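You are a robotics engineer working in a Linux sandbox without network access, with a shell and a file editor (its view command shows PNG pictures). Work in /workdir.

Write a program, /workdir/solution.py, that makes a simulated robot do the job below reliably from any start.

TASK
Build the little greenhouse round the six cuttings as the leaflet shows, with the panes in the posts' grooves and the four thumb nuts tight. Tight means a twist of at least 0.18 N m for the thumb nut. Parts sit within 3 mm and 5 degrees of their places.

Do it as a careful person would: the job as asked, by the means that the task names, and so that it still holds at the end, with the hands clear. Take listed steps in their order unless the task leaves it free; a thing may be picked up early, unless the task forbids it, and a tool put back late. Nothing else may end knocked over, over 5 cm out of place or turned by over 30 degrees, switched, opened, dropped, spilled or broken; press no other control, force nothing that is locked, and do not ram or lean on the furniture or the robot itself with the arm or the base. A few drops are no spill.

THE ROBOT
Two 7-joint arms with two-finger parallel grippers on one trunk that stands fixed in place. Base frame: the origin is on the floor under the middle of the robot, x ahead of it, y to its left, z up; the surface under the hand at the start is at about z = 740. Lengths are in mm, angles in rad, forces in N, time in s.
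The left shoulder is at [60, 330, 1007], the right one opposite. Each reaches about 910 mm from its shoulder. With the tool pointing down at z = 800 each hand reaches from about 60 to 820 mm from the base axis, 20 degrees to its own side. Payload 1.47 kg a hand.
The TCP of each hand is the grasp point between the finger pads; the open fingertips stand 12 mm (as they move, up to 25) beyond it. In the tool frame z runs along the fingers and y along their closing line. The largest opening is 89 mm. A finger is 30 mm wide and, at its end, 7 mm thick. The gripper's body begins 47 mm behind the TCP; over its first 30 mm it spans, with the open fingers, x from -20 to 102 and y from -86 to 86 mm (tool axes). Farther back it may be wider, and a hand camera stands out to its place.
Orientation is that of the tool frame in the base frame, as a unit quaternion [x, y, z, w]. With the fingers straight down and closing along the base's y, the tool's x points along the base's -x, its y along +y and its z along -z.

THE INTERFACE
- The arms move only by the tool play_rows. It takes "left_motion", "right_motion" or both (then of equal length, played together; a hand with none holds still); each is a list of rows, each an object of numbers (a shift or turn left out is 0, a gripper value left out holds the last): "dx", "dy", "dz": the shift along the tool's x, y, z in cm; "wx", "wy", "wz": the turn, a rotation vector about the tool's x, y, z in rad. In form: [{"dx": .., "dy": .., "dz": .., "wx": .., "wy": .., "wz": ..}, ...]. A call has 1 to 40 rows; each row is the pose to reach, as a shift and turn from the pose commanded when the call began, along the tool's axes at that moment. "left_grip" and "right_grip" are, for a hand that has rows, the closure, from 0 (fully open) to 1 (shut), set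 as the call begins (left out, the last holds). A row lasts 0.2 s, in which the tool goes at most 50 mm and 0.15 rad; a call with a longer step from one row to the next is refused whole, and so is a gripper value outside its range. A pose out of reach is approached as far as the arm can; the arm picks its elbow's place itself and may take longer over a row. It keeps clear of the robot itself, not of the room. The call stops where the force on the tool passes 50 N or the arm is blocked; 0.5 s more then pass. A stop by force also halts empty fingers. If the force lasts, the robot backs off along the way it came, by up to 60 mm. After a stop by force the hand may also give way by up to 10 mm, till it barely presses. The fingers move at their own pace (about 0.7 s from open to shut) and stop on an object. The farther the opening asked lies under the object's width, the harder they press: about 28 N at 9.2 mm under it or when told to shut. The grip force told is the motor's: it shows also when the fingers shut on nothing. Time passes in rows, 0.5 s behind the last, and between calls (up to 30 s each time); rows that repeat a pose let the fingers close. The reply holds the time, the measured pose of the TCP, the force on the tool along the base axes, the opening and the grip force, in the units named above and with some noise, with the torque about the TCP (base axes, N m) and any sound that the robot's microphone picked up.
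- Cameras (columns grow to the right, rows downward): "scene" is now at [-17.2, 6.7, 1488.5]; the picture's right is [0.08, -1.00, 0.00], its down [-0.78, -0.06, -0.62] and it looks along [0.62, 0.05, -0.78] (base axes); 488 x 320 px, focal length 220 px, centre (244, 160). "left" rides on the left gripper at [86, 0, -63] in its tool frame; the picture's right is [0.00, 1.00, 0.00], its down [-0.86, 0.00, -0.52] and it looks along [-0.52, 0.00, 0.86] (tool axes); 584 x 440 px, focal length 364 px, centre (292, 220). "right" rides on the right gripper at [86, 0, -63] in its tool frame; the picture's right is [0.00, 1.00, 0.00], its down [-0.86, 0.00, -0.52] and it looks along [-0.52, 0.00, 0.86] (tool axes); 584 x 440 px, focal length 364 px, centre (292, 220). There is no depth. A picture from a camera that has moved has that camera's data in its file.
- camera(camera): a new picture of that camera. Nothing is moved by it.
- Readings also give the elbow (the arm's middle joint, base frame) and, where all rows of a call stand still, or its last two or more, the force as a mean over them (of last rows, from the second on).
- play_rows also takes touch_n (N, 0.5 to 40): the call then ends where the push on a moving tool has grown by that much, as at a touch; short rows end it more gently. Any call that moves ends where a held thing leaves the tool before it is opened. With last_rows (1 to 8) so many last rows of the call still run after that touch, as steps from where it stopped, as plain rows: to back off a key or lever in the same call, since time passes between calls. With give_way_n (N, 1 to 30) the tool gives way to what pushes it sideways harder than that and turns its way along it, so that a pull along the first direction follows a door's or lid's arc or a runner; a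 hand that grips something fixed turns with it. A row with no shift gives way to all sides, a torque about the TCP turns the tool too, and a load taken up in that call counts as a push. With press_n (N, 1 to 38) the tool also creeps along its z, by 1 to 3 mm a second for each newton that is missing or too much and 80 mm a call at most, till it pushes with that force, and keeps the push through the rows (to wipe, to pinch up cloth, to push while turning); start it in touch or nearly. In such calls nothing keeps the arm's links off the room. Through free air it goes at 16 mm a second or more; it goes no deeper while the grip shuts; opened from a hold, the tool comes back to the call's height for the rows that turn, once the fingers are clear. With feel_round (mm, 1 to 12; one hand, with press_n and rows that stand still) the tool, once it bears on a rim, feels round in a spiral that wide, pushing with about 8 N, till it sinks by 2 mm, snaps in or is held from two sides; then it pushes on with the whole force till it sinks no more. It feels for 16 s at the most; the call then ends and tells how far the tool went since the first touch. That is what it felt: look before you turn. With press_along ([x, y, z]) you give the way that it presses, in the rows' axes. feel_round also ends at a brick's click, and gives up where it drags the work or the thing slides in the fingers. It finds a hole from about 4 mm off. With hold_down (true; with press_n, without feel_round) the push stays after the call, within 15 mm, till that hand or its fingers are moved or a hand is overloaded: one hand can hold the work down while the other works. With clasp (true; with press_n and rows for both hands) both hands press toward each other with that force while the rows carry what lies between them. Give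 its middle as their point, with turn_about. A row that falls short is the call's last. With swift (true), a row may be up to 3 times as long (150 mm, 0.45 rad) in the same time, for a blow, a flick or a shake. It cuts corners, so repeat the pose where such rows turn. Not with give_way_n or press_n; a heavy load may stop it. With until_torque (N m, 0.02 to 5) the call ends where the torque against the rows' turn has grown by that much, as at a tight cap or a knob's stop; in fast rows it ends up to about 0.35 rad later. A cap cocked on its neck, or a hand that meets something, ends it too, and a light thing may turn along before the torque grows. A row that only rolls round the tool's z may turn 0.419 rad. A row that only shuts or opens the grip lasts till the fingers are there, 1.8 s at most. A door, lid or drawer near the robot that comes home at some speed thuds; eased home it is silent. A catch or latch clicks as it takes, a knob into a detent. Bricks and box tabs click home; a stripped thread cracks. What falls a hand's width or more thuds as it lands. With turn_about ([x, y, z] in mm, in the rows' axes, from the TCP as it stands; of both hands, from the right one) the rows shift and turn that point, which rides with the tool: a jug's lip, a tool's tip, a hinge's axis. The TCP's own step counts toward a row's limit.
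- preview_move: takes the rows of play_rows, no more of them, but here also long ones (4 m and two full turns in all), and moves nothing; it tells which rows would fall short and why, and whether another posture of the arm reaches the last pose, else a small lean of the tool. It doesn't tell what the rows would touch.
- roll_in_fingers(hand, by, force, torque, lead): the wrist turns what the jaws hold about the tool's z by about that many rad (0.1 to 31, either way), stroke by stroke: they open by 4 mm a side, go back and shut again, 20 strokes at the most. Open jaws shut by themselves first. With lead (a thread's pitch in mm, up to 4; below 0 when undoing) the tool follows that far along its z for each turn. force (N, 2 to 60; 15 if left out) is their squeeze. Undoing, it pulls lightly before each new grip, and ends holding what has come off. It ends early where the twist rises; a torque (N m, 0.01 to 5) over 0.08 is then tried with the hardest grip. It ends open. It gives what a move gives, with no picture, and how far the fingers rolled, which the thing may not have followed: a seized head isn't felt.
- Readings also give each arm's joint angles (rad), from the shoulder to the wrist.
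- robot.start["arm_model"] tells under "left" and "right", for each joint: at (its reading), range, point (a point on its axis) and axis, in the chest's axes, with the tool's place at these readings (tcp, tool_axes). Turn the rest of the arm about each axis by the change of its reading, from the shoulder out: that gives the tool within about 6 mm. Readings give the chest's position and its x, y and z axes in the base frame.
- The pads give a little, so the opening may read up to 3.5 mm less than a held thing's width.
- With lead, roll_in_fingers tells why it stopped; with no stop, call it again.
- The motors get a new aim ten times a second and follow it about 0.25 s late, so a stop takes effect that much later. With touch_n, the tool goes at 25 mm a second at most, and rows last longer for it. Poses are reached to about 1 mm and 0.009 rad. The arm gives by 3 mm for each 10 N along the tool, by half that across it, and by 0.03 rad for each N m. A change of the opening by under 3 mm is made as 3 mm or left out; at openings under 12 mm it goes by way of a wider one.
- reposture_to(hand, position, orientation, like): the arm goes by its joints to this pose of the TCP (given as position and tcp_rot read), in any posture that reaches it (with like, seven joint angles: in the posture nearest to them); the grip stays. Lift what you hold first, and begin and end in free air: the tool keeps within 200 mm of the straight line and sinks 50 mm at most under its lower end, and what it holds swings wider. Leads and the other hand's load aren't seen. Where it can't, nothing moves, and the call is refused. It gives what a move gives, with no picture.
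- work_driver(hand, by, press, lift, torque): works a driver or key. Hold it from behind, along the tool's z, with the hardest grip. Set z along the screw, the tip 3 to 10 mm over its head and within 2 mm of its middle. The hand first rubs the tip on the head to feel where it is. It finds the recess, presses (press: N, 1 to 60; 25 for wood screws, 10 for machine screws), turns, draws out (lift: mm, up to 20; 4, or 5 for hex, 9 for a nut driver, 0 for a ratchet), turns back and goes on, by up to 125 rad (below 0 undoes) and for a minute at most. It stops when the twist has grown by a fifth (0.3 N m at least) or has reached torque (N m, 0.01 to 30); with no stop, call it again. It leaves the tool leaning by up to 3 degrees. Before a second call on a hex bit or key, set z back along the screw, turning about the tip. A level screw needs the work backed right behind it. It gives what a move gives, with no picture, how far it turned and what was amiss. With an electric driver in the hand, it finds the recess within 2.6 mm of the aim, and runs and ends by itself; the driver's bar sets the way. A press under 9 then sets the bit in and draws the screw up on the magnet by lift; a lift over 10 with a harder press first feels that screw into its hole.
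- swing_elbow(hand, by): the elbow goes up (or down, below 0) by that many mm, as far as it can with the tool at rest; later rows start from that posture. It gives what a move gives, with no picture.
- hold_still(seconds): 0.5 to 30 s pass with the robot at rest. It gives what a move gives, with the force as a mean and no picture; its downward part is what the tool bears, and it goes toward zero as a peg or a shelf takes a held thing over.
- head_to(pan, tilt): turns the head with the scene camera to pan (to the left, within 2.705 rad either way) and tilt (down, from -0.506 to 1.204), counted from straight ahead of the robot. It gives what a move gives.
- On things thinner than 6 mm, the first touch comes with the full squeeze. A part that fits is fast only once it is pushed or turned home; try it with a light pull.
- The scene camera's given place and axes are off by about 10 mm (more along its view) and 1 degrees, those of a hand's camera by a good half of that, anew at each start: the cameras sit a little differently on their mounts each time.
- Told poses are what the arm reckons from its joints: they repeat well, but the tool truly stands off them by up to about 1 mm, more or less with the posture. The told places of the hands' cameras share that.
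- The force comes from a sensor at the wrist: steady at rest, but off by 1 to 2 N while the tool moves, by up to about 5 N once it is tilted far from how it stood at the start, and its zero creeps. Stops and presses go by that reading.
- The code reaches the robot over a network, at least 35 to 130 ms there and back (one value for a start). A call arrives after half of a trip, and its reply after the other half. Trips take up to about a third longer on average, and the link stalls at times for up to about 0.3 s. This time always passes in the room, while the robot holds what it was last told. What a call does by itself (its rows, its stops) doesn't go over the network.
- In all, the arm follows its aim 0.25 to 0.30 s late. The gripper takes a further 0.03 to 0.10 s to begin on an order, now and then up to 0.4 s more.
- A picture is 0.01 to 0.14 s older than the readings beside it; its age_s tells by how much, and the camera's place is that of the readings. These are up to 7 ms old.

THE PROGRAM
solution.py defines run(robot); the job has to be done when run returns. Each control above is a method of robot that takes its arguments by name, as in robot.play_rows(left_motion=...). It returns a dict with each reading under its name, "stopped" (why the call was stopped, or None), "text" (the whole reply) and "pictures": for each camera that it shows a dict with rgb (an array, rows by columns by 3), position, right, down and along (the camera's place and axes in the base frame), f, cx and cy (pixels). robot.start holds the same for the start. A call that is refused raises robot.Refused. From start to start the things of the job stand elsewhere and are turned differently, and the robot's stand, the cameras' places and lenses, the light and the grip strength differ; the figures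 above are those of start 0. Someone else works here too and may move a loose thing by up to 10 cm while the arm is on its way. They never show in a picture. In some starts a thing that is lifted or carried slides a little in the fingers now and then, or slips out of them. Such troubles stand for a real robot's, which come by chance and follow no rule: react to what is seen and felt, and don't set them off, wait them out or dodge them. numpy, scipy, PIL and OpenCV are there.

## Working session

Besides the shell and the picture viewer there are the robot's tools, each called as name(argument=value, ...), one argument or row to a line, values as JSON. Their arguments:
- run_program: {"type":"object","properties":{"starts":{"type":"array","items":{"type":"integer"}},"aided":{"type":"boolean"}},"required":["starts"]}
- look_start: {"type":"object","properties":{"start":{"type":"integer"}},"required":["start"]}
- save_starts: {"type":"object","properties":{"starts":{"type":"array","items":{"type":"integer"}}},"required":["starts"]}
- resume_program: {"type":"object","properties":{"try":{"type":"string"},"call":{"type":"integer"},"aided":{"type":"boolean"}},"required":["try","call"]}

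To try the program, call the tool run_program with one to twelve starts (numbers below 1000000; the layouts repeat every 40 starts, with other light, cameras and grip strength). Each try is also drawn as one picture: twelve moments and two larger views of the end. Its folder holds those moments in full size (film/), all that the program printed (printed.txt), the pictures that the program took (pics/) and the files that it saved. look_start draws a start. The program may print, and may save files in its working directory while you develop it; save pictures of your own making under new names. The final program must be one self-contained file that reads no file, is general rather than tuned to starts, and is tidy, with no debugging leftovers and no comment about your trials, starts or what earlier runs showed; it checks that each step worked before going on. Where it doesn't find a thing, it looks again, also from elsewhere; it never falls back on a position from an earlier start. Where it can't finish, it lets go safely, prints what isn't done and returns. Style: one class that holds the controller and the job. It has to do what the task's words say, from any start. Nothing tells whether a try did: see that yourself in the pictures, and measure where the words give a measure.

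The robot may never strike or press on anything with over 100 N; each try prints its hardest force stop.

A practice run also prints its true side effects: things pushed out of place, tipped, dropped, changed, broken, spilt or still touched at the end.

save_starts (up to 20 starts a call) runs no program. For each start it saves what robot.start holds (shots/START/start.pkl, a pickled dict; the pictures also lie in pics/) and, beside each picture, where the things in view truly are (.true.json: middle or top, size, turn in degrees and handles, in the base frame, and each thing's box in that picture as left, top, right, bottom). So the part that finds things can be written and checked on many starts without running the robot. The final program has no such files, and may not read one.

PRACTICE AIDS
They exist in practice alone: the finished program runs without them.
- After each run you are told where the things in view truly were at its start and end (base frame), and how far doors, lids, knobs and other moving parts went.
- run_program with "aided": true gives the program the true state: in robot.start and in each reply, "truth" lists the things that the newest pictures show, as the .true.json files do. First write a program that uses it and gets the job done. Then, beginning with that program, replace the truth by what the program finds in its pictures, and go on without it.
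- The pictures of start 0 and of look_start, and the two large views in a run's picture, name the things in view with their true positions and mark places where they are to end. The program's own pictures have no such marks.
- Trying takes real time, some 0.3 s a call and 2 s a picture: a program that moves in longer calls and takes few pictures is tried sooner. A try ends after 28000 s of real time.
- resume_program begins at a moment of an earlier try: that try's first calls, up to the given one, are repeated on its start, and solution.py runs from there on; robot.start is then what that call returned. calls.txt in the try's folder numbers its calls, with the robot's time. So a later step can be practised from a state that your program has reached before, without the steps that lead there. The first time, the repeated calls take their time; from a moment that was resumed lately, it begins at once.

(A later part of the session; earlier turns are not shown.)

```bash
cd /workdir; sed -n 100,182p src/z_dev.py; tail -30 exp.py; grep -n -A28 "^def tumble_guesses" src/c_sight.py; grep -n -A26 "^def standing" src/c_sight.py
```

```text
    part = self.held[hand]
    if apart(start, goal) > 100:
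        h = bottoms(poses @ part.in_hand, part.kind.solid) - BOARD_Z
        log('  route', 'low' if len(way) > 2 else 'HIGH', len(poses), 'harm %.0f' % self.harm(hand, poses, things), np.round(h[::3]).astype(int))


real_take, real_play = Greenhouse.take, Greenhouse.play


def take(self, hand, part, way):
    DEV.drop_at = None
    real_take(self, hand, part, way)
    plan = (DEV.drop or {}).get(part.kind.name)
    if isinstance(plan, list):
        DEV.drop_at = plan.pop(0) if plan else None
    elif plan and DEV.rng.random() < plan:
        DEV.drop_at = int(DEV.rng.integers(3, 32))


def play(self, hand, poses, start=None, opening=None, **options):
    part, poses = self.held[hand], list(poses)
    if part is None or DEV.drop_at is None or options or opening is not None:
        DEV.drop_at = None if options else DEV.drop_at
        return real_play(self, hand, poses, start, opening, **options)
    if len(poses) < DEV.drop_at:
        DEV.drop_at -= len(poses)
        return real_play(self, hand, poses, start)
    real_play(self, hand, poses[:DEV.drop_at], start)
    DEV.drop_at, self.held[hand], part.pose, part.lost = None, None, self.tcp(hand) @ part.in_hand, True
    real_play(self, hand, [self.tcp(hand)] * 4, opening=part.width + 14)
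    log('DROP', part.kind.name, part.pose[:3, 3] - self.base[:3, 3], tilt_of(part.pose))
    raise Setback(f'a {part.kind.name} was dropped')


for f in (take, play, dev_route, dev_error, dev_draw, dev_study, dev_setback, dev_view, dev_refind):
    setattr(Greenhouse, f.__name__, f)


def dev_save(job, name):
    saved = {key: value for key, value in vars(job).items() if key != 'robot'}
    saved['now'] = {key: value for key, value in job.now.items() if key != 'pictures'}
    saved['parts'] = [SimpleNamespace(**{**vars(p), 'kind': p.kind.name, 'seat': None if p.seat is None else [s is p.seat for s in p.kind.seats].index(True)}) for p in job.parts]
    saved['held'] = {h: p and [q is p for q in job.parts].index(True) for h, p in job.held.items()}
    saved['counts'] = DEV.calls, DEV.pics
    pickle.dump(saved, open(name, 'wb'))


def dev_load(job, state):
    saved = pickle.load(open(state, 'rb'))
    DEV.calls, DEV.pics = saved.pop('counts')
    vars(job).update(saved)
    for part in job.parts:
        part.kind = next(k for k in STEPS if k.name == part.kind)
        part.seat = None if part.seat is None else part.kind.seats[part.seat]
    job.held = {h: None if k is None else job.parts[k] for h, k in job.held.items()}
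    if job.board:
        job.fixtures = joined(job.fixtures[:1], furniture(*job.board), job.fixtures[9:])


def dev_run(robot, first=0, last=99, state=None, script=None, **options):
    vars(DEV).update(options)
    DEV.rng = np.random.default_rng(options.get('seed', int(robot.start['left_position'][0] * 10)))
    job = DEV.job = Greenhouse(Proxy(robot))
    DEV.file = open('log.txt', 'w')
    DEV.t_shut, DEV.p_shut = 0, 0
    if state:
        dev_load(job, state)
    try:
        if script:
            import exp
            eval(script, vars(exp), {'job': job})
        for k, stage in list(enumerate(job.stages()))[first:last + 1]:
            t = time.process_time()
            stage()
            dev_save(job, 'state%d.pkl' % k)
            log('== stage', k, 'done; cpu %.0f' % (time.process_time() - t))
        print('ok')
    except Exception as e:
        import traceback
        DEV.file.write(traceback.format_exc()); DEV.file.flush()
        print('FAILED', repr(e)[:200])
    dev_save(job, 'end.pkl')
    print('calls', DEV.calls)
        log(job.shift(h, -18.5 * UP, 1.5, touch_n=3)); say('fast'); job.shift(h, 18 * UP, 3); say('up')

def e11(job):
    job.now = job.robot.start
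    h = 'right'; job.opening[h] = 0
    part = min(job.loose(LONG_PANE), key=lambda p: p.pose[0, 3]); job.held[h] = part; part.width = 3
    part.in_hand = at(-30, 0, 0) @ at(z=99.3) @ rot('x', 180)
    home = job.tcp(h); goal = at(z=-95 - 13) @ home @ part.in_hand
    log(goal)
    for dx, dy in ((0, 0), (-1, 0), (3, 0), (-2, 0), (1, 2), (1, -2), (1, -3), (4, 1), (1, 3)):
        job.nudge(h, job.tcp(h), at(dx, dy) @ home, np.zeros(3))
        ok = job.feel_in(h, goal)
        log('RESULT', dx, dy, ok)
        job.nudge(h, job.tcp(h), at(z=home[2, 3] - job.tcp(h)[2, 3]) @ job.tcp(h), np.zeros(3))
        job.snap(h)

def e12(job):
    job.now = job.robot.start
    h = 'right'; job.opening[h] = 0
    for p, seat in zip(job.loose(SHORT_PANE), SHORT_PANE.seats): p.seat = seat
    part = min(job.loose(LONG_PANE), key=lambda p: p.pose[0, 3]); job.held[h] = part; part.width = 3
    nominal = part.in_hand = at(-30, 0, 0) @ at(z=94 + 12 - 20 - 12 + fingertip(3)) @ rot('x', 180)
    goal = levelled(job.base, BOARD_Z) @ LONG_PANE.seats[1]
    real = Greenhouse.measure_pane
    for err in (3.5, -3.5, 5.5, (0, 1.6, 0), (0, 0, 1.0)):
        part.in_hand = nominal @ (at(*err[:2]) @ rot('z', err[2]) if isinstance(err, tuple) else at(err or 0))
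        Greenhouse.measure_pane = real if err is None else lambda *a: None
        log('TRY', err)
        job.insert_pane(h, goal)
        job.shift(h, 20 * UP, 4)
291:def tumble_guesses(signs, sort, place, random):
292-    """Poses near the place, turned any way, in which the part covers its colours best."""
293-    middle = sort.top / 2 * UP
294-
295-    def rate(turns, places):
296-        return coverage(signs, turns.as_matrix(), places - turns.apply(middle))[0]
297-
298-    turns, places = Rotation.random(1500, random_state=random), place + random.normal(0, 12, (1500, 3)) * (1, 1, 0.7)
299-    place = places[np.argsort(-rate(turns, places))[:20]].mean(0)
300-    places = place + random.normal(0, 3, (1500, 3))
301-    for spread in (3.0, 2.0, 1.5, 1.0, 0.6, 0.3, 0.0):
302-        axes, order, leaders = turns.apply(UP), np.argsort(-rate(turns, places)), []
303-        while len(order) and len(leaders) < 10:
304-            leaders.append(order[0])
305-            order = order[axes[order] @ axes[order[0]] < 0.8]
306-        again = np.repeat(leaders, 60 if spread else 1)
307-        jolt = spread * (np.arange(len(again)) % 60 > 0)[:, None]
308-        turns = Rotation.from_rotvec(0.07 * jolt * random.normal(size=(len(again), 3))) * turns[again]
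309-        places = places[again] + jolt * random.normal(size=(len(again), 3))
310-    return [step(p, w) @ at(*-middle) for p, w in zip(places[:3], turns[:3].as_rotvec())]
311-
312-
313-def fit_tumbled(views, sort, place, known, blockers, random):
314-    """The pose of a part near the place that may lie any way, and how well it shows."""
315-    signs, fits = evidence(views, sort, known), []
316-    for T in tumble_guesses(signs, sort, place, random):
317-        T, support = fit(views, sort.edges, T, (2, 2, 2, 5, 5, 5), blockers, (6, 4, 3, 2))
318-        fits.append((T, support, likeness(signs, T)))
319-    return max(fits, key=lambda found: found[1] + found[2])
455:def standing(views, sort, low, high, known, blockers, strayed):
456-    """Poses and support of all between low and high that looks like that sort of part standing upright.
457-
458-    It stands on the board, but a post that has strayed may also stand on the roof or the base.
459-    """
460-    count = len(sort.seats) + 4
461-    if sort is POT or sort is NUT:
462-        guesses = []
463-        for place in colour_guesses(views, sort, low, high, known):
464-            near, turns = seeing(views, place), range(0, 90, 6) if sort is POT else [0]
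465-            guesses += [T for T in top_guesses(near, sort.signs, place[:2] - 45, place[:2] + 45, turns, 1.0, 2)
466-                        if norm(T[:2, 3] - place[:2]) < 20]
467-    elif sort is POST:
468-        guesses = [T @ rot('z', turn) for floor in ((0, ROOF.top, BASE_TOP) if strayed else (0,))
469-                   for T in top_guesses(views, sort.signs, low, high, range(0, 90, 8), 1.0, count, BOARD_Z + floor)
470-                   for turn in range(0, 360, 90)]
471-    else:
472-        guesses = top_guesses(views, sort.signs, low, high, range(0, 180, 2), 2.0, count)
473-    fits = [fit(seeing(views, middle_of(sort, T)), sort.signs, T, (6, 6, 0.7, 0.3, 0.3, 10), blockers, (5, 3, 2))
474-            for T in guesses]
475-    return sorted(fits, key=lambda found: -found[1])
476-
477-
478-def survey_board(views, base):
479-    """The board's lowest and highest corner, and the solid that the leaflet behind the base takes up."""
480-    pitch, corner = 4.0, base[:3, 3] - (400, 700, 0)
481-    share = colour_map(views, 'board', corner, (200, 350), pitch)
```

```bash
cd /workdir; wc -l src/*.py; cat build.sh mk.sh; cat src/b_parts.py
```

```text
   252 src/a_geo.py
   339 src/b_parts.py
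   492 src/c_sight.py
  1242 src/e_job.py
   182 src/z_dev.py
  2507 total
#!/bin/bash
cd /workdir; cat src/[a-z]_*.py > gh.py
cat src/[a-y]_*.py | grep -v '#D$' > final.py
#!/bin/bash
# mk.sh "args to dev_run"
cd /workdir; ./build.sh
cat > solution.py <<EOF2
import sys; sys.path.insert(0,'/workdir')
import gh
def run(robot): gh.dev_run(robot, $1)
EOF2

# ---------------------------------------------------------------- the parts

BOARD_Z, TABLE_Z = 749.0, 740.0
BOARD_CHROMA = (-0.13, -0.06)
LEAFLET_LEAN, LEAFLET_HEIGHT = 20.0, 235.0
UP = np.array([0.0, 0.0, 1.0])
CORNERS = [(75, 103), (75, -103), (-75, 103), (-75, -103)]
POCKETS = [(x, y) for x in (31, -31) for y in (0, 58, -58)]
GROOVES = [(6.5, 0, 100), (0, 6.5, 100)]
POT_HEIGHT, HOLDER_TOP = 40.0, 22.0
POCKET_FLOOR, POST_FLOOR, BASE_TOP, WALL_TOP, ROD_TIP = 14.0, 17.0, 22.0, 117.0, 138.0


def furniture(low, high):
    """The board between two corners and the table, with room left for whatever stands beside the board."""
    beside = [(low[0], high[0], rim + way * far, rim + way * 500, TABLE_Z, TABLE_Z + height)
              for way, rim in ((-1, low[1]), (1, high[1])) for far, height in ((58, 9), (98, 61), (122, 101))]
    return solid((low[0], high[0], low[1], high[1], 0, BOARD_Z), (low[0] - 20, 1500, -1500, 1500, 0, TABLE_Z), *beside)


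def edge(a, b, face, other, radius=0.0, spacing=4.0):
    """Samples of a straight edge: point, direction, its two faces' normals, radius if round, and a mark."""
    a, b = np.array(a, float), np.array(b, float)
    count = max(1, round(norm(b - a) / spacing))
    t = (np.arange(count)[:, None] + 0.5) / count
    return np.c_[a + (b - a) * t, np.tile([*unit(b - a), *face, *other, radius, 0], (count, 1))]


def vivid(*edges):
    """Marks edges whose part is brighter or redder than what lies beside it."""
    return np.c_[np.vstack(edges)[:, :13], np.ones(sum(map(len, edges)))]


def carried(T, edges):
    """The edges of a part that has the pose T."""
    ways = (edges[:, 3:12].reshape(-1, 3, 3) @ T[:3, :3].T).reshape(-1, 9)
    return np.c_[carry(T, edges[:, :3]), ways, edges[:, 12:]]


def outline(corners, z, face=UP, spacing=4.0, flare=0.0):
    """The edges round a level face; corners run anticlockwise round a solid, clockwise round a hole."""
    rows = []
    for (xa, ya), (xb, yb) in zip(corners, np.roll(corners, -1, 0)):
        wall = unit(np.array([yb - ya, xa - xb, 0.0])) - flare * UP
        rows.append(edge((xa, ya, z), (xb, yb, z), face, wall, spacing=spacing))
    return np.vstack(rows)


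def oblong(hx, hy, x=0.0, y=0.0):
    return np.array([(-hx, -hy), (hx, -hy), (hx, hy), (-hx, hy)]) + (x, y)


def ring(radius, count, x=0.0, y=0.0):
    """A polygon whose sides touch the circle."""
    angle = np.arange(count) * 2 * np.pi / count
    return np.c_[np.cos(angle), np.sin(angle)] * radius / np.cos(np.pi / count) + (x, y)


def flanks(a, b, radius, spacing, face=(0, 0, 0), other=(0, 0, 0)):
    """Both outlines of a round bar from a to b."""
    return np.vstack([edge(a, b, face, other, side * radius, spacing) for side in (1, -1)])


def uprights(hx, hy, z0, z1, spacing):
    return np.vstack([edge((sx * hx, sy * hy, z0), (sx * hx, sy * hy, z1), (sx, 0, 0), (0, sy, 0), spacing=spacing)
                      for sx in (1, -1) for sy in (1, -1)])


def frame(hx, hy, top, spacing):
    """All twelve edges of a box."""
    return np.vstack([outline(oblong(hx, hy), top, UP, spacing), outline(oblong(hx, hy), 0, -UP, spacing),
                      uprights(hx, hy, 0, top, spacing)])


def skin(corners, profile, pieces=1):
    """Patches (middle, outward area) of the surface that an outline sweeps along a profile of (scale, z)."""
    corners = np.vstack([np.linspace(a, b, pieces, endpoint=False) for a, b in zip(corners, np.roll(corners, -1, 0))])
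    grid = np.array([np.c_[scale * corners, np.full(len(corners), z)] for scale, z in profile])
    a, b, c, d = grid[:-1], np.roll(grid[:-1], -1, 1), np.roll(grid[1:], -1, 1), grid[1:]
    return np.concatenate([(a + b + c + d) / 4, np.cross(c - a, d - b) / 2], 2).reshape(-1, 6)


def base_edges():
    rows = [outline(oblong(96, 124), BASE_TOP, spacing=5)]
    rows += [outline(oblong(20.4, 20.4, x, y)[::-1], BASE_TOP, spacing=8) for x, y in POCKETS]
    for x, y in CORNERS:
        rows.append(outline(oblong(12.7, 12.7, x, y)[::-1], BASE_TOP, spacing=8))
        rows.append(flanks((x, y, BASE_TOP + 10), (x, y, ROD_TIP - 2), 3.0, 8))
    return np.vstack(rows)


def post_edges():
    top = [(-12, -12), (12, -12), (12, -2.4), (6.5, -2.4), (6.5, 2.4), (12, 2.4), (12, 12),
           (2.4, 12), (2.4, 6.5), (-2.4, 6.5), (-2.4, 12), (-12, 12)]
    rows = [vivid(outline(top, 100, spacing=2.5), outline(ring(3.75, 10)[::-1], 100)),
            outline(oblong(12, 12), 0, -UP), uprights(12, 12, 2, 98, 8)]
    for lip in (2.4, -2.4):
        rows.append(edge((12, lip, 2), (12, lip, 98), (1, 0, 0), (1, 0, 0), spacing=12))
        rows.append(edge((lip, 12, 2), (lip, 12, 98), (0, 1, 0), (0, 1, 0), spacing=12))
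    return np.vstack(rows)


def rounded(half, corner):
    """A square with rounded corners and sides that bulge a little."""
    side = half - 0.25
    points = np.outer(1j ** np.arange(4), [half, side + (half - corner) * 1j, (side - 0.29 * corner) * (1 + 1j),
                                           half - corner + side * 1j]).ravel()
    return np.c_[points.real, points.imag]


def pot_edges():
    rim = rounded(23.1, 5.5)
    inner = outline(0.93 * rim[::-1], POT_HEIGHT)
    inner[:, 9:12] = UP + 1e-3 * inner[:, 9:12]
    rows = [outline(rim, POT_HEIGHT), inner, outline(rounded(17.5, 3.7), 0, -UP, flare=0.12)]
    for x, y in itertools.product((1, -1), repeat=2):
        rows.append(flanks((13.9 * x, 13.9 * y, 3), (17.7 * x, 17.7 * y, 34), 3.7, 4, (x, 0, -0.12), (0, y, -0.12)))
    return vivid(*rows)


def pot_skins():
    rim = 23 * np.array([(1, -0.88), (1, 0), (1, 0.88), (0.88, 1), (0, 1), (-0.88, 1)])
    rim = np.vstack([rim, -rim])
    wall = [(0, 0), (0.4, 0), (0.65, 0), (0.76, 0), (0.79, 5), (0.84, 15), (0.9, 26), (0.95, 36), (1, 40), (0.91, 40)]
    return {'clay': skin(rim, wall, 2), 'soil': skin(rim, [(0.91, 40), (0.75, 40), (0.45, 40), (0, 40)], 2)}


def pane_edges(half):
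    return vivid(*[edge((2 - half, side * 1.5, 94), (half - 2, side * 1.5, 94), UP, (0, side, 0), spacing=6)
                   for side in (1, -1)], uprights(half, 1.5, 4, 90, 6))


def holder_edges(half):
    """The two pairs of blocks between which a pane stands on the board."""
    return vivid(*[outline(oblong(8, 4, x * half, y), HOLDER_TOP, spacing=3) for x in (2 / 3, -2 / 3) for y in (6, -6)])


def brink_edges():
    """The board's front side, with the origin on its upper edge."""
    return np.vstack([edge((0, -430, z), (0, 430, z), face, (-1, 0, 0), spacing=8) for z, face in ((0, UP), (TABLE_Z - BOARD_Z, -UP))])


def rod_edges():
    """The end of a rod that stands out of the roof, with the origin at its tip."""
    return np.vstack([flanks((0, 0, -11), (0, 0, -1), 3.0, 1.0), outline(ring(3.0, 12), 0)])


def roof_edges():
    rows = [outline(oblong(90, 118), 10, spacing=6), outline(oblong(34, 8), 32, spacing=5)]
    rows += [outline(oblong(60, 38.2, 0, y)[::-1], 10, spacing=7) for y in (49, -49)]
    rows += [outline(ring(4.1, 10, x, y)[::-1], 10) for x, y in CORNERS]
    return np.vstack(rows)


def nut_edges():
    return np.vstack([outline(ring(13.2, 24), 13), vivid(outline(ring(3.1, 10)[::-1], 13)),
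                      outline(ring(13.2, 24), 3, -UP), flanks((0, 0, 3), (0, 0, 13), 13.2, 3.5)])


def finger_edges():
    """The outlines of the open fingers, in the tool's frame."""
    rows = []
    for side in (1, -1):
        pad, back = side * OPEN / 2, side * (OPEN / 2 + 7.7)
        rows += [edge((-10, pad, 10.7), (11, pad, 10.7), (0, -side, 0), UP, spacing=2),
                 edge((-14.4, pad, 7), (-14.4, pad, -7), (0, -side, 0), (-1, 0, 0), spacing=1.5),
                 edge((15, back, -3), (15, back, 9), (1, 0, 0), (0, side, 0), spacing=1.5),
                 edge((15, pad + 3 * side, 10.7), (15, pad + 6 * side, 10.7), (1, 0, 0), UP, spacing=0.75)]
    return np.vstack(rows)


def grip(point, side, lean, width, cost=0.0, depth=12.0, shift=0.0, skew=np.eye(4), rough=False):
    """A way to hold a part: the tool turned to a side and leaning, its tips a depth beyond the point.

    The tool may come at the part askew, and the closing pads then turn it square.
    Its span is how wide the part is between the pads as the tool comes at it, and its width how wide once they have shut.
    A rough grip serves only to set the part down where it can be taken better.
    """
    tool = at(*point) @ rot('z', side) @ rot('y', -lean) @ DOWN @ at(x=shift, z=depth - fingertip(width))
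    return SimpleNamespace(tool=about(point, skew) @ tool, in_hand=inv(tool), width=width, span=width, lean=lean,
                           cost=cost, square=np.allclose(skew, np.eye(4)), rough=rough)


def pot_grips():
    sides, top = range(0, 360, 90), (0, 0, POT_HEIGHT)
    square = itertools.product(sides, range(-80, 81, 5), (18, 9))
    askew = itertools.product(sides, range(0, 66, 5), (0, 12, -12, 22, -22, 30, -30),
                              ((11, 0), (11, 12), (11, -12), (7, 6), (7, -6)))
    grips = [grip(top, side, lean, 46.0, (18 - depth) / 10, depth) for side, lean, depth in square]
    for side, lean, turn, (depth, shift) in askew:
        if turn or shift:
            grips.append(grip(top, side, lean, 46.0, 12.5 - depth + (turn / 12) ** 2 + abs(shift) / 6, depth, shift, rot('z', turn)))
            grips[-1].span *= np.cos(np.radians(turn)) + abs(np.sin(np.radians(turn)))
    return grips


def post_grips():
    grips = [grip((0, 0, 76), side, lean, 24.0, (12 - depth) / 6, depth) for side in range(0, 360, 90)
             for lean in range(-90, 91, 5) for depth in ((12, 4, -1) if abs(lean) > 35 else (12,))]
    grips += [grip((0, 0, 52), side, lean, 24.0, 2 + (12 - depth) / 6, depth, rough=True) for side in range(0, 360, 90)
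              for lean in (45, 60, 75, 90, -45, -60, -75, -90) for depth in (12, 4)]
    flip = about(50 * UP, rot('z', 90) @ rot('x', 180))
    return grips + [SimpleNamespace(**{**vars(way), 'tool': flip @ way.tool, 'cost': way.cost + 2, 'rough': True})
                    for way in grips if abs(way.lean) > 35]


def sees_end(half, in_hand):
    """Whether the hand's camera sees the face of one end of a pane that is held so."""
    side = np.sign(in_hand[0, 0])
    to_camera = inv(LENS) @ in_hand
    end = carry(to_camera, [(side * half, 0, 0), (side * half, 0, 94)])
    return (end[:, 1] > -0.5 * end[:, 2]).all() and side * inv(to_camera)[0, 3] > half + 12


def clears(misses):
    """Whether each end of a pane clears its post, if the pane is off by so much lengthwise, and sideways at each end."""
    along, first, second = misses.T
    return np.array([(along < 1.6) & (abs(first) < 1), (along > -1.6) & (abs(second) < 1)])


def pane_grips(half):
    grips = []
    for side, lean, slant in itertools.product((0, 180), range(-10, 41, 5), (0, 5, -5, 10, -10, 16, -16, 21, -21)):
        depth = 20 if abs(slant) <= 5 else 14 if abs(slant) <= 10 else 9
        for offset in range(-30, int(half) - 15, 10):
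            point = (offset * (1 - side / 90), 0, 94 + 12 - depth)
            grips.append(grip(point, side, lean, 3.0, (slant / 5) ** 2 + (offset / 35) ** 2, skew=rot('x', slant)))
    rims = ([at(x, 0, 94) for x in np.linspace(16 - half, half - 16, 7)]
            + [at(end * half, 0, z) @ rot('y', 90 * end) for end in (1, -1) for z in (25, 50, 75)])
    for rim, flip, side, lean, slant in itertools.product(rims, (0, 180), (0, 180), *[range(-45, 46, 15)] * 2):
        a, b = np.radians([abs(lean), abs(slant)])
        deepest = 13 - 7.6 * b + 5 * np.sin(a)
        way = grip((0, 0, 0), side, lean, 3.0, 4 + (slant / 15) ** 2, (deepest - 15 * np.sin(a)) / np.cos(a), 0, rot('x', slant), True)
        way.span = max(3.0, 2 * (deepest * np.sin(b) + 4.5) / np.cos(b) - 22)
        way.tool, way.in_hand = about(47 * UP, rot('x', flip)) @ rim @ way.tool, way.in_hand @ inv(rim)
        grips.append(way)
    for way in grips:
        way.cost += 0 if way.rough or sees_end(half, way.in_hand) else 8
    return grips


def roof_grips():
    return [grip((0, 0, 25 + 15 * np.sin(np.radians(abs(lean)))), side, lean, *((16.0, 0.0), (68.0, 1.0))[side // 90 % 2])
            for side in range(0, 360, 90) for lean in range(-30, 31, 5)]


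def nut_grips():
    holds = [(6, 0), (6, 7), (6, -7), (3, 0), (3, 7), (3, -7)]
    return [grip((0, 0, 8), side, lean, 26.5, abs(lean) / 10 + abs(shift) / 7 + (6 - depth) / 3, depth, shift,
                 rough=(lean, depth, shift) != (0, 6, 0))
            for side in range(0, 360, 15) for lean in (0, 5, 10, 15, 20, 30, 45, -10, -20, -30, -45)
            for depth, shift in holds + [(0, 0), (0, 7), (0, -7), (3, 11), (3, -11)] * (abs(lean) > 20)]


def righted(sort, T):
    """Of the two poses of a part that is alike at both ends, the one with its top up or toward the robot."""
    flipped = T @ about(sort.top / 2 * UP, rot('x', 180))
    return flipped if sort is not ROOF and 3 * T[2, 2] - T[0, 2] < 0 else T


def middle_of(sort, T):
    return carry(T, sort.top / 2 * UP)


def laid_flat(sort, T):
    """The pose in which a pane that slopes a little lies flat on the board."""
    middle, turn = middle_of(sort, T), Rotation.align_vectors([UP], [T[:3, 1] * np.sign(T[2, 1])])[0].as_rotvec()
    return at(z=BOARD_Z + 1.5 - middle[2]) @ about(middle, step((0, 0, 0), turn)) @ T


def kind(name, top, edges, boxes, **more):
    """A sort of part with its top face's height, its edges and its solid; also

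    seats: where its sort belongs on the base; turns: those that leave it the same;
    entry and above: how far over its seat it may first touch, and is clear of its neighbours;
    hover and entered: how far over its entry it is lined up, and how far under it it has surely gone in;
    signs, enough: the edges by which it is found on the board, and the support that they need;
    colour, skins: its colour as a whole and patch by patch; grips: the ways to hold it;
    play: how far it may shift and turn in the fingers, as far as its edges tell, along and about the tool's axes;
    slide: how far it may slide down between the fingers and still be held;
    fallen: the edges that show when it has fallen over; wire: a few of them; spines: its long edges and their halves;
    stands: tilts, each with a cost, from which it falls upright; lying: its pose on one side.
    """
    usual = dict(colour=None, signs=edges, fallen=edges, enough=0.45, hover=4, entered=6, stands=[],
                 play=(1.5, 0.5, 4, 0.7, 5, 0.7), slide=21)
    return SimpleNamespace(name=name, top=top, edges=edges, solid=solid(*boxes), **{**usual, **more})


def pane_kind(name, half, seats):
    return kind(name, 94, pane_edges(half), [block(half, 1.5, 0, 94)], seats=seats, turns=(0, 180), entry=95, above=127,
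                hover=9, entered=7, enough=0.3, signs=np.vstack([pane_edges(half), holder_edges(half)]), grips=pane_grips(half),
                play=(0.01, 0.5, 0.01, 0.5, 0.01, 0.5), fallen=vivid(frame(half, 1.5, 94, 6)), wire=frame(half, 0.01, 94, 26),
                spines=[(at(), half), (at(half, 0, 47) @ rot('y', 90), 47)])


BASE = kind('base', BASE_TOP, base_edges(),
            [block(96, 124, 0, BASE_TOP)] + [block(3, 3, BASE_TOP, ROD_TIP, x, y) for x, y in CORNERS])
POT = kind('cutting', POT_HEIGHT, pot_edges(),
           [block(19.8, 19.8, 0, 20), block(23, 23, 20, POT_HEIGHT), block(13, 13, POT_HEIGHT, 84)],
           seats=[at(x, y, POCKET_FLOOR) for x, y in POCKETS], turns=range(0, 360, 90),
           entry=BASE_TOP - POCKET_FLOOR, above=60, entered=4.5, grips=pot_grips(), enough=0.36,
           colour='pot', skins=pot_skins(),
           play=(1.5, 0.5, 4, 4, 5, 3), lying=at(-35, 0, 17.4) @ rot('y', 82.5),
           stands=[(about((17, 0, 0), rot('y', 10)) @ rot('z', side), 2) for side in range(0, 360, 90)])
POST = kind('post', 100, post_edges(), [block(12, 12, 0, 100)],
            seats=[at(x, y, POST_FLOOR) @ rot('z', turn) for (x, y), turn in zip(CORNERS, (180, 90, -90, 0))],
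            turns=(0,), entry=ROD_TIP - POST_FLOOR, above=ROD_TIP - POST_FLOOR + 30, grips=post_grips(), slide=30,
            lying=at(-50, 0, 12) @ rot('y', 90), wire=frame(12, 12, 100, 14), spines=[(at(12, 12, 50) @ rot('y', 90), 50)])
SHORT_PANE = pane_kind('short pane', 67.5, [at(0, y, BASE_TOP) for y in (103, -103)])
LONG_PANE = pane_kind('long pane', 95.5, [at(x, 0, BASE_TOP) @ rot('z', 90) for x in (75, -75)])
ROOF = kind('roof', 10, roof_edges(), [block(90, 118, 0, 10), block(34, 8, 10, 32)], seats=[at(z=WALL_TOP)],
            turns=(0, 180), entry=ROD_TIP - WALL_TOP, above=ROD_TIP - WALL_TOP + 20, grips=roof_grips(),
            play=(2, 0.5, 3, 2, 4, 1), wire=roof_edges()[::6],
            spines=[(at(90, 0, 10) @ rot('z', 90), 118), (at(0, 118, 10), 90)])
NUT = kind('thumb nut', 13, nut_edges(), [block(12.5, 12.5, 0, 13)],
           seats=[at(x, y, WALL_TOP + 10) for x, y in CORNERS], turns=range(0, 360, 15), entry=11, above=26,
           grips=nut_grips(), play=(0.3, 0.3, 3, 0.3, 2, 0.3), colour='brass',
           stands=[(about((13.2, 0, 0), rot('y', tilt)) @ at(z=-2) @ rot('z', side), tilt / 10)
                   for side in range(0, 360, 15) for tilt in (20, 35)],
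           skins={'brass': skin(ring(13.2, 20), [(0.2, 0), (0.5, 0), (0.5, 3), (0.8, 3), (1, 3), (1, 6), (1, 10),
                                                 (1, 13), (0.8, 13), (0.5, 13), (0.2, 13)])})
PANES = (SHORT_PANE, LONG_PANE)
STEPS = (POT, POST, SHORT_PANE, LONG_PANE, ROOF, NUT)
ROD_EDGES, FINGER_EDGES = rod_edges(), finger_edges()
RIB_GRIPS = [grip((x, y, POCKET_FLOOR + 2 + 15 * np.sin(np.radians(lean))), side + turn, lean, width, cost, 0)
             for places, side, width, cost in (([(0, 0), (0, 58), (0, -58)], 90, 21.2, 0),
                                               (list(itertools.product((31, -31), (29, -29))), 0, 17.2, 1))
             for x, y in places for turn in (0, 180) for lean in (0, 5)]
HANDLE_GRIPS = [grip((0, 0, WALL_TOP + 25 + 15 * np.sin(np.radians(abs(lean)))), side, lean, 16.0)
                for side in (0, 180) for lean in range(-35, 36, 5)]
BACK_OFF, LIFT, RELEASE, OVERHANG = 55.0, 32.0, 5.5, 39.0
NUT_TORQUE = 0.28
PATIENCE = 10
ROUND = [(1, 0), (1, 1), (0, 1), (-1, 1), (-1, 0), (-1, -1), (0, -1), (1, -1), (1, 0), (0, 0), (0, 0)]
FLOORS = (0, 22, 44, 66, 96, 127)
JIGGLES = [(0, 0), (0, 0), (2, 0), (0, 1.5), (1, 0.5), (0, 2.5), (3, 0)]
PROBES = [(0, 0), (0, 0), (1, 0), (-1, 0), (0, 1), (0, -1), (2, 0), (-2, 0), (1, 1), (-1, -1), (1, -1), (-1, 1)]
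PANE_PROBES = list(itertools.product((0, 2, -2, 4, -4, 6, -6), (0, 1.2, -1.2), (0, 1.2, -1.2)))
```

```bash
cd /workdir; cat src/a_geo.py
```

```text
"""Builds the little greenhouse round the six cuttings, in the leaflet's order.

Poses are 4x4 matrices in the robot's base frame; lengths are in mm and angles in degrees.
Every part has its origin in the middle of its underside, with z up.
"""
import itertools
from types import SimpleNamespace

import cv2
import numpy as np
from numpy.linalg import inv, norm
from scipy.optimize import least_squares
from scipy.spatial.transform import Rotation


# ---------------------------------------------------------------- poses

def at(x=0.0, y=0.0, z=0.0):
    T = np.eye(4)
    T[:3, 3] = x, y, z
    return T


def step(shift, turn):
    """The pose of a shift and a rotation vector in rad."""
    T = at(*shift)
    T[:3, :3] = cv2.Rodrigues(np.array(turn, float))[0]
    return T


def rot(axis, angle):
    return step((0, 0, 0), np.radians(angle) * np.eye(3)['xyz'.index(axis)])


def turn_of(T):
    return Rotation.from_matrix(T[:3, :3]).as_rotvec()


def carry(T, points):
    return np.asarray(points, float) @ T[:3, :3].T + T[:3, 3]


def unit(v):
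    return v / np.maximum(norm(v, axis=-1, keepdims=True), 1e-9)


def dot(a, b):
    return (a * b).sum(-1)


def bearing(v):
    return np.degrees(np.arctan2(v[1], v[0]))


def wrap(angle, period=360.0):
    return (angle + period / 2) % period - period / 2


def tilt_of(T):
    return np.degrees(np.arccos(np.clip(T[2, 2], -1, 1)))


def apart(A, B):
    return norm(A[:3, 3] - B[:3, 3])


def swing_twist(T):
    """Splits an orientation into a level rotation vector (rad) that follows a turn about z."""
    z = T[:3, 2]
    swing = unit(np.array([-z[1], z[0], 0.0])) * np.radians(tilt_of(T))
    return swing, bearing((step((0, 0, 0), -swing) @ T)[:, 0])


def about(point, T):
    """The motion T made about a point instead of the origin."""
    return at(*point) @ T @ at(*np.negative(point))


def levelled(T, z):
    """The upright pose at height z that is nearest to T."""
    return at(T[0, 3], T[1, 3], z) @ rot('z', swing_twist(T)[1])


# ---------------------------------------------------------------- solids, as sets of boxes

def solid(*spans):
    """Boxes from (x0, x1, y0, y1, z0, z1); each has the rows middle, three axes, half sizes."""
    spans = np.array(spans, float).reshape(-1, 3, 2)
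    boxes = np.tile(np.eye(5, 3, -1), (len(spans), 1, 1))
    boxes[:, 0] = spans.mean(2)
    boxes[:, 4] = abs(spans[..., 1] - spans[..., 0]) / 2
    return boxes


def block(hx, hy, z0, z1, x=0.0, y=0.0):
    return x - hx, x + hx, y - hy, y + hy, z0, z1


def moved(T, boxes):
    """The boxes carried by one pose, or by each of a stack of poses."""
    T = np.reshape(T, (-1, 4, 4))
    out = np.tile(boxes, (len(T), 1, 1, 1))
    out[:, :, :4] = np.einsum('nij,mkj->nmki', T[:, :3, :3], boxes[:, :4])
    out[:, :, 0] += T[:, None, :3, 3]
    return out.reshape(-1, 5, 3)


def joined(*solids):
    return np.concatenate([solid(), *solids])


def extents(boxes):
    return np.einsum('nki,nk->ni', abs(boxes[:, 1:4]), boxes[:, 4])


def gaps(first, second, enough=30.0):
    """How far each box of the first solid is from the second, up to enough; below 0 where they overlap."""
    least = np.full(len(first), float(enough))
    spare = abs(first[:, None, 0] - second[:, 0]) - extents(first)[:, None] - extents(second)
    i, j = np.nonzero(spare.max(2) < enough)
    if len(i):
        a, b = first[i], second[j]
        crossed = np.cross(a[:, 1:4, None], b[:, None, 1:4]).reshape(-1, 9, 3)
        axes = unit(np.concatenate([a[:, 1:4], b[:, 1:4], crossed], 1))
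        spread = sum(dot(abs(axes @ s[:, 1:4].transpose(0, 2, 1)), s[:, None, 4]) for s in (a, b))
        between = abs(dot(axes, (a[:, 0] - b[:, 0])[:, None])) - spread
        np.minimum.at(least, i, np.where(norm(axes, axis=2) > 0.5, between, -np.inf).max(1))
    return least


def gap(first, second, enough=30.0):
    return gaps(first, second, enough).min()


def shrunk(boxes, by):
    return np.concatenate([boxes[:, :4], np.maximum(boxes[:, 4:] - by, 0)], 1)


def hidden(eye, points, boxes, swell):
    """Which points lie behind the swollen boxes as seen from the eye."""
    start = np.einsum('mki,mi->mk', boxes[:, 1:4], eye - boxes[:, 0])
    way = np.einsum('mki,ni->nmk', boxes[:, 1:4], points - eye) + 1e-9
    half = np.maximum(boxes[:, 4] + swell, 0.1)
    a, b = (-half - start) / way, (half - start) / way
    enter, leave = np.minimum(a, b).max(2), np.maximum(a, b).min(2)
    return ((enter < leave) & (enter < 1) & (leave > 0)).any(1)


# ---------------------------------------------------------------- the robot

SIDES = {'left': 1, 'right': -1}
SHOULDERS = {hand: np.array([60.0, 330.0 * side, 1007.0]) for hand, side in SIDES.items()}
UPPER_ARM, FOREARM, FOREARM_KINK = 297.7, 351.2, np.radians(12.75)
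WRIST_OFFSET, WRIST_TO_TCP = 76.0, 247.0
OPEN = 88.7
DOWN = np.diag([1.0, -1.0, -1.0, 1.0])       # fingers down, with the hand's camera on the far side
SLANT = 31.15
LENS = at(86.2, 0, -63.3) @ rot('y', -SLANT) @ rot('z', 90)       # a hand's camera in the tool's frame
REST_POSTURE = np.radians([-30, -32, 0, 127, 0, 84, -32]).tolist()
NADIR = rot('z', -90) @ DOWN                 # a camera that looks down, with the far side on top


def fingertip(opening):
    """How far the fingers end beyond the TCP."""
    return np.interp(opening, [0, 13, 27, 45, 67, OPEN], [24.5, 25.3, 25.0, 23.6, 19.7, 12.3])


def fingers(opening):
    tip, y = fingertip(opening), opening / 2
    marks, thick = np.maximum(tip - np.array([0, 13.5, 42, 51, 55, 61, 67, 80]), -50), (7, 12.5, 15.5, 19, 25, 32, 42)
    return solid(*[(-15, 15, side * y, side * (y + thick[k]), marks[k + 1], marks[k])
                   for side in (1, -1) for k in range(7)])


def gripper(opening):
    return joined(fingers(opening), solid(
        block(16, 58 + 28 * opening / OPEN, -115, -47), block(27, 52, -80, -47),
        block(37, 52, -150, -80), block(50, 54, -290, -150),
        (-60, -30, -20, 20, -120, -80), (73, 105, -17, 17, -90, -48), (30, 90, -12, 12, -150, -85)))


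def arm_state(hand, poses):
    """Spare reach, wrist bend (below 0 if flipped) and wrist roll of an arm with its elbow up.

    The spare reach also runs out where the wrist comes near the trunk or the other shoulder.
    """
    poses = np.reshape(poses, (-1, 4, 4))
    z = poses[:, :3, 2]
    flange = poses[:, :3, 3] - WRIST_TO_TCP * z - SHOULDERS[hand]
    outward = unit(flange - dot(flange, z)[:, None] * z)
    spare = UPPER_ARM + FOREARM - norm(flange - WRIST_OFFSET * outward, axis=1)
    for _ in range(3):
        wrist = flange - WRIST_OFFSET * outward
        span, line = norm(wrist, axis=1, keepdims=True), unit(wrist)
        up = unit([0, 0, 1] - line[:, 2:] * line)
        cosine = (FOREARM ** 2 + span ** 2 - UPPER_ARM ** 2) / (2 * FOREARM * span)
        dip = np.arccos(np.clip(cosine, -1, 1)) + FOREARM_KINK
        forearm = line * np.cos(dip) - up * np.sin(dip)
        outward = unit(forearm - dot(forearm, z)[:, None] * z)
    inside = -up * np.cos(dip) - line * np.sin(dip)
    bend = np.degrees(np.arccos(dot(forearm, z)))
    bend[dot(inside, z) < -0.25 * np.sin(np.radians(bend))] *= -1
    roll = np.degrees(np.arctan2(dot(np.cross(poses[:, :3, 0], outward), z), dot(poses[:, :3, 0], outward)))
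    aloof = np.minimum(np.hypot(flange[:, 0], 0.65 * (flange[:, 1] + 2 * SHOULDERS[hand][1])) - 126, flange[:, 0] - 20)
    return np.where(aloof < 40, np.minimum(spare, aloof), spare), bend, roll


def strain(hand, poses):
    """How awkward each pose is for the arm; infinite at or near a joint's limit."""
    spare, bend, roll = arm_state(hand, poses)
    within = (spare > 5) & (spare < 450) & (bend > 22) & (bend < 158) & (abs(roll) < 145)
    lean = np.degrees(np.arccos(np.clip(-np.reshape(poses, (-1, 16))[:, 10], -1, 1)))
    cramped = np.maximum(0, np.maximum(35 - spare, (spare - 340) / 2))
    return np.where(within, (cramped / 30) ** 2 + (roll / 120) ** 4 + (lean / 25) ** 2, np.inf)


def reaches(hand, poses):
    return bool(np.isfinite(strain(hand, poses)).all())


def glide(hand, A, B, stride, turn, roll):
    """Poses from A to B: straight, and turning the way round that keeps the wrist in its range."""
    swings, headings = [], []
    for T, near in ((A, roll), (B, None)):
        swing, heading = swing_twist(T @ DOWN)
        near = arm_state(hand, T)[2][0] if near is None else near
        near += bearing(T[:3, 3] - SHOULDERS[hand])
        swings.append(swing)
        headings.append(near + wrap(heading - near))
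    angle = np.hypot(np.degrees(norm(swings[1] - swings[0])), headings[1] - headings[0])
    count = max(1, int(np.ceil(max(apart(A, B) / stride, angle / turn))))
    return np.array([step(A[:3, 3] * (1 - t) + B[:3, 3] * t, swings[0] * (1 - t) + swings[1] * t)
                     @ rot('z', headings[0] * (1 - t) + headings[1] * t) @ DOWN
                     for t in np.arange(1, count + 1) / count])


def raised(hand, T, height, lean, inward=0.0, aside=0.0):
    """The pose raised to a height, and leant or drawn in as far as the arm needs to reach it."""
    toward = unit((SHOULDERS[hand] - T[:3, 3]) * (1, 1, 0))
    across = np.cross(UP, toward)
    T = at(*(inward * toward + aside * across + max(0, height - T[2, 3]) * UP)) @ T
    for _ in range(12):
        if arm_state(hand, T)[0][0] < 8:
            T = (about(T[:3, 3], step((0, 0, 0), 0.04 * across)) if lean else at(*(8 * toward))) @ T
    return T


def bottoms(poses, boxes):
    """The height of the solid's lowest point in each pose."""
    boxes = moved(poses, boxes)
    return (boxes[:, 0, 2] - extents(boxes)[:, 2]).reshape(len(poses), -1).min(1)
```

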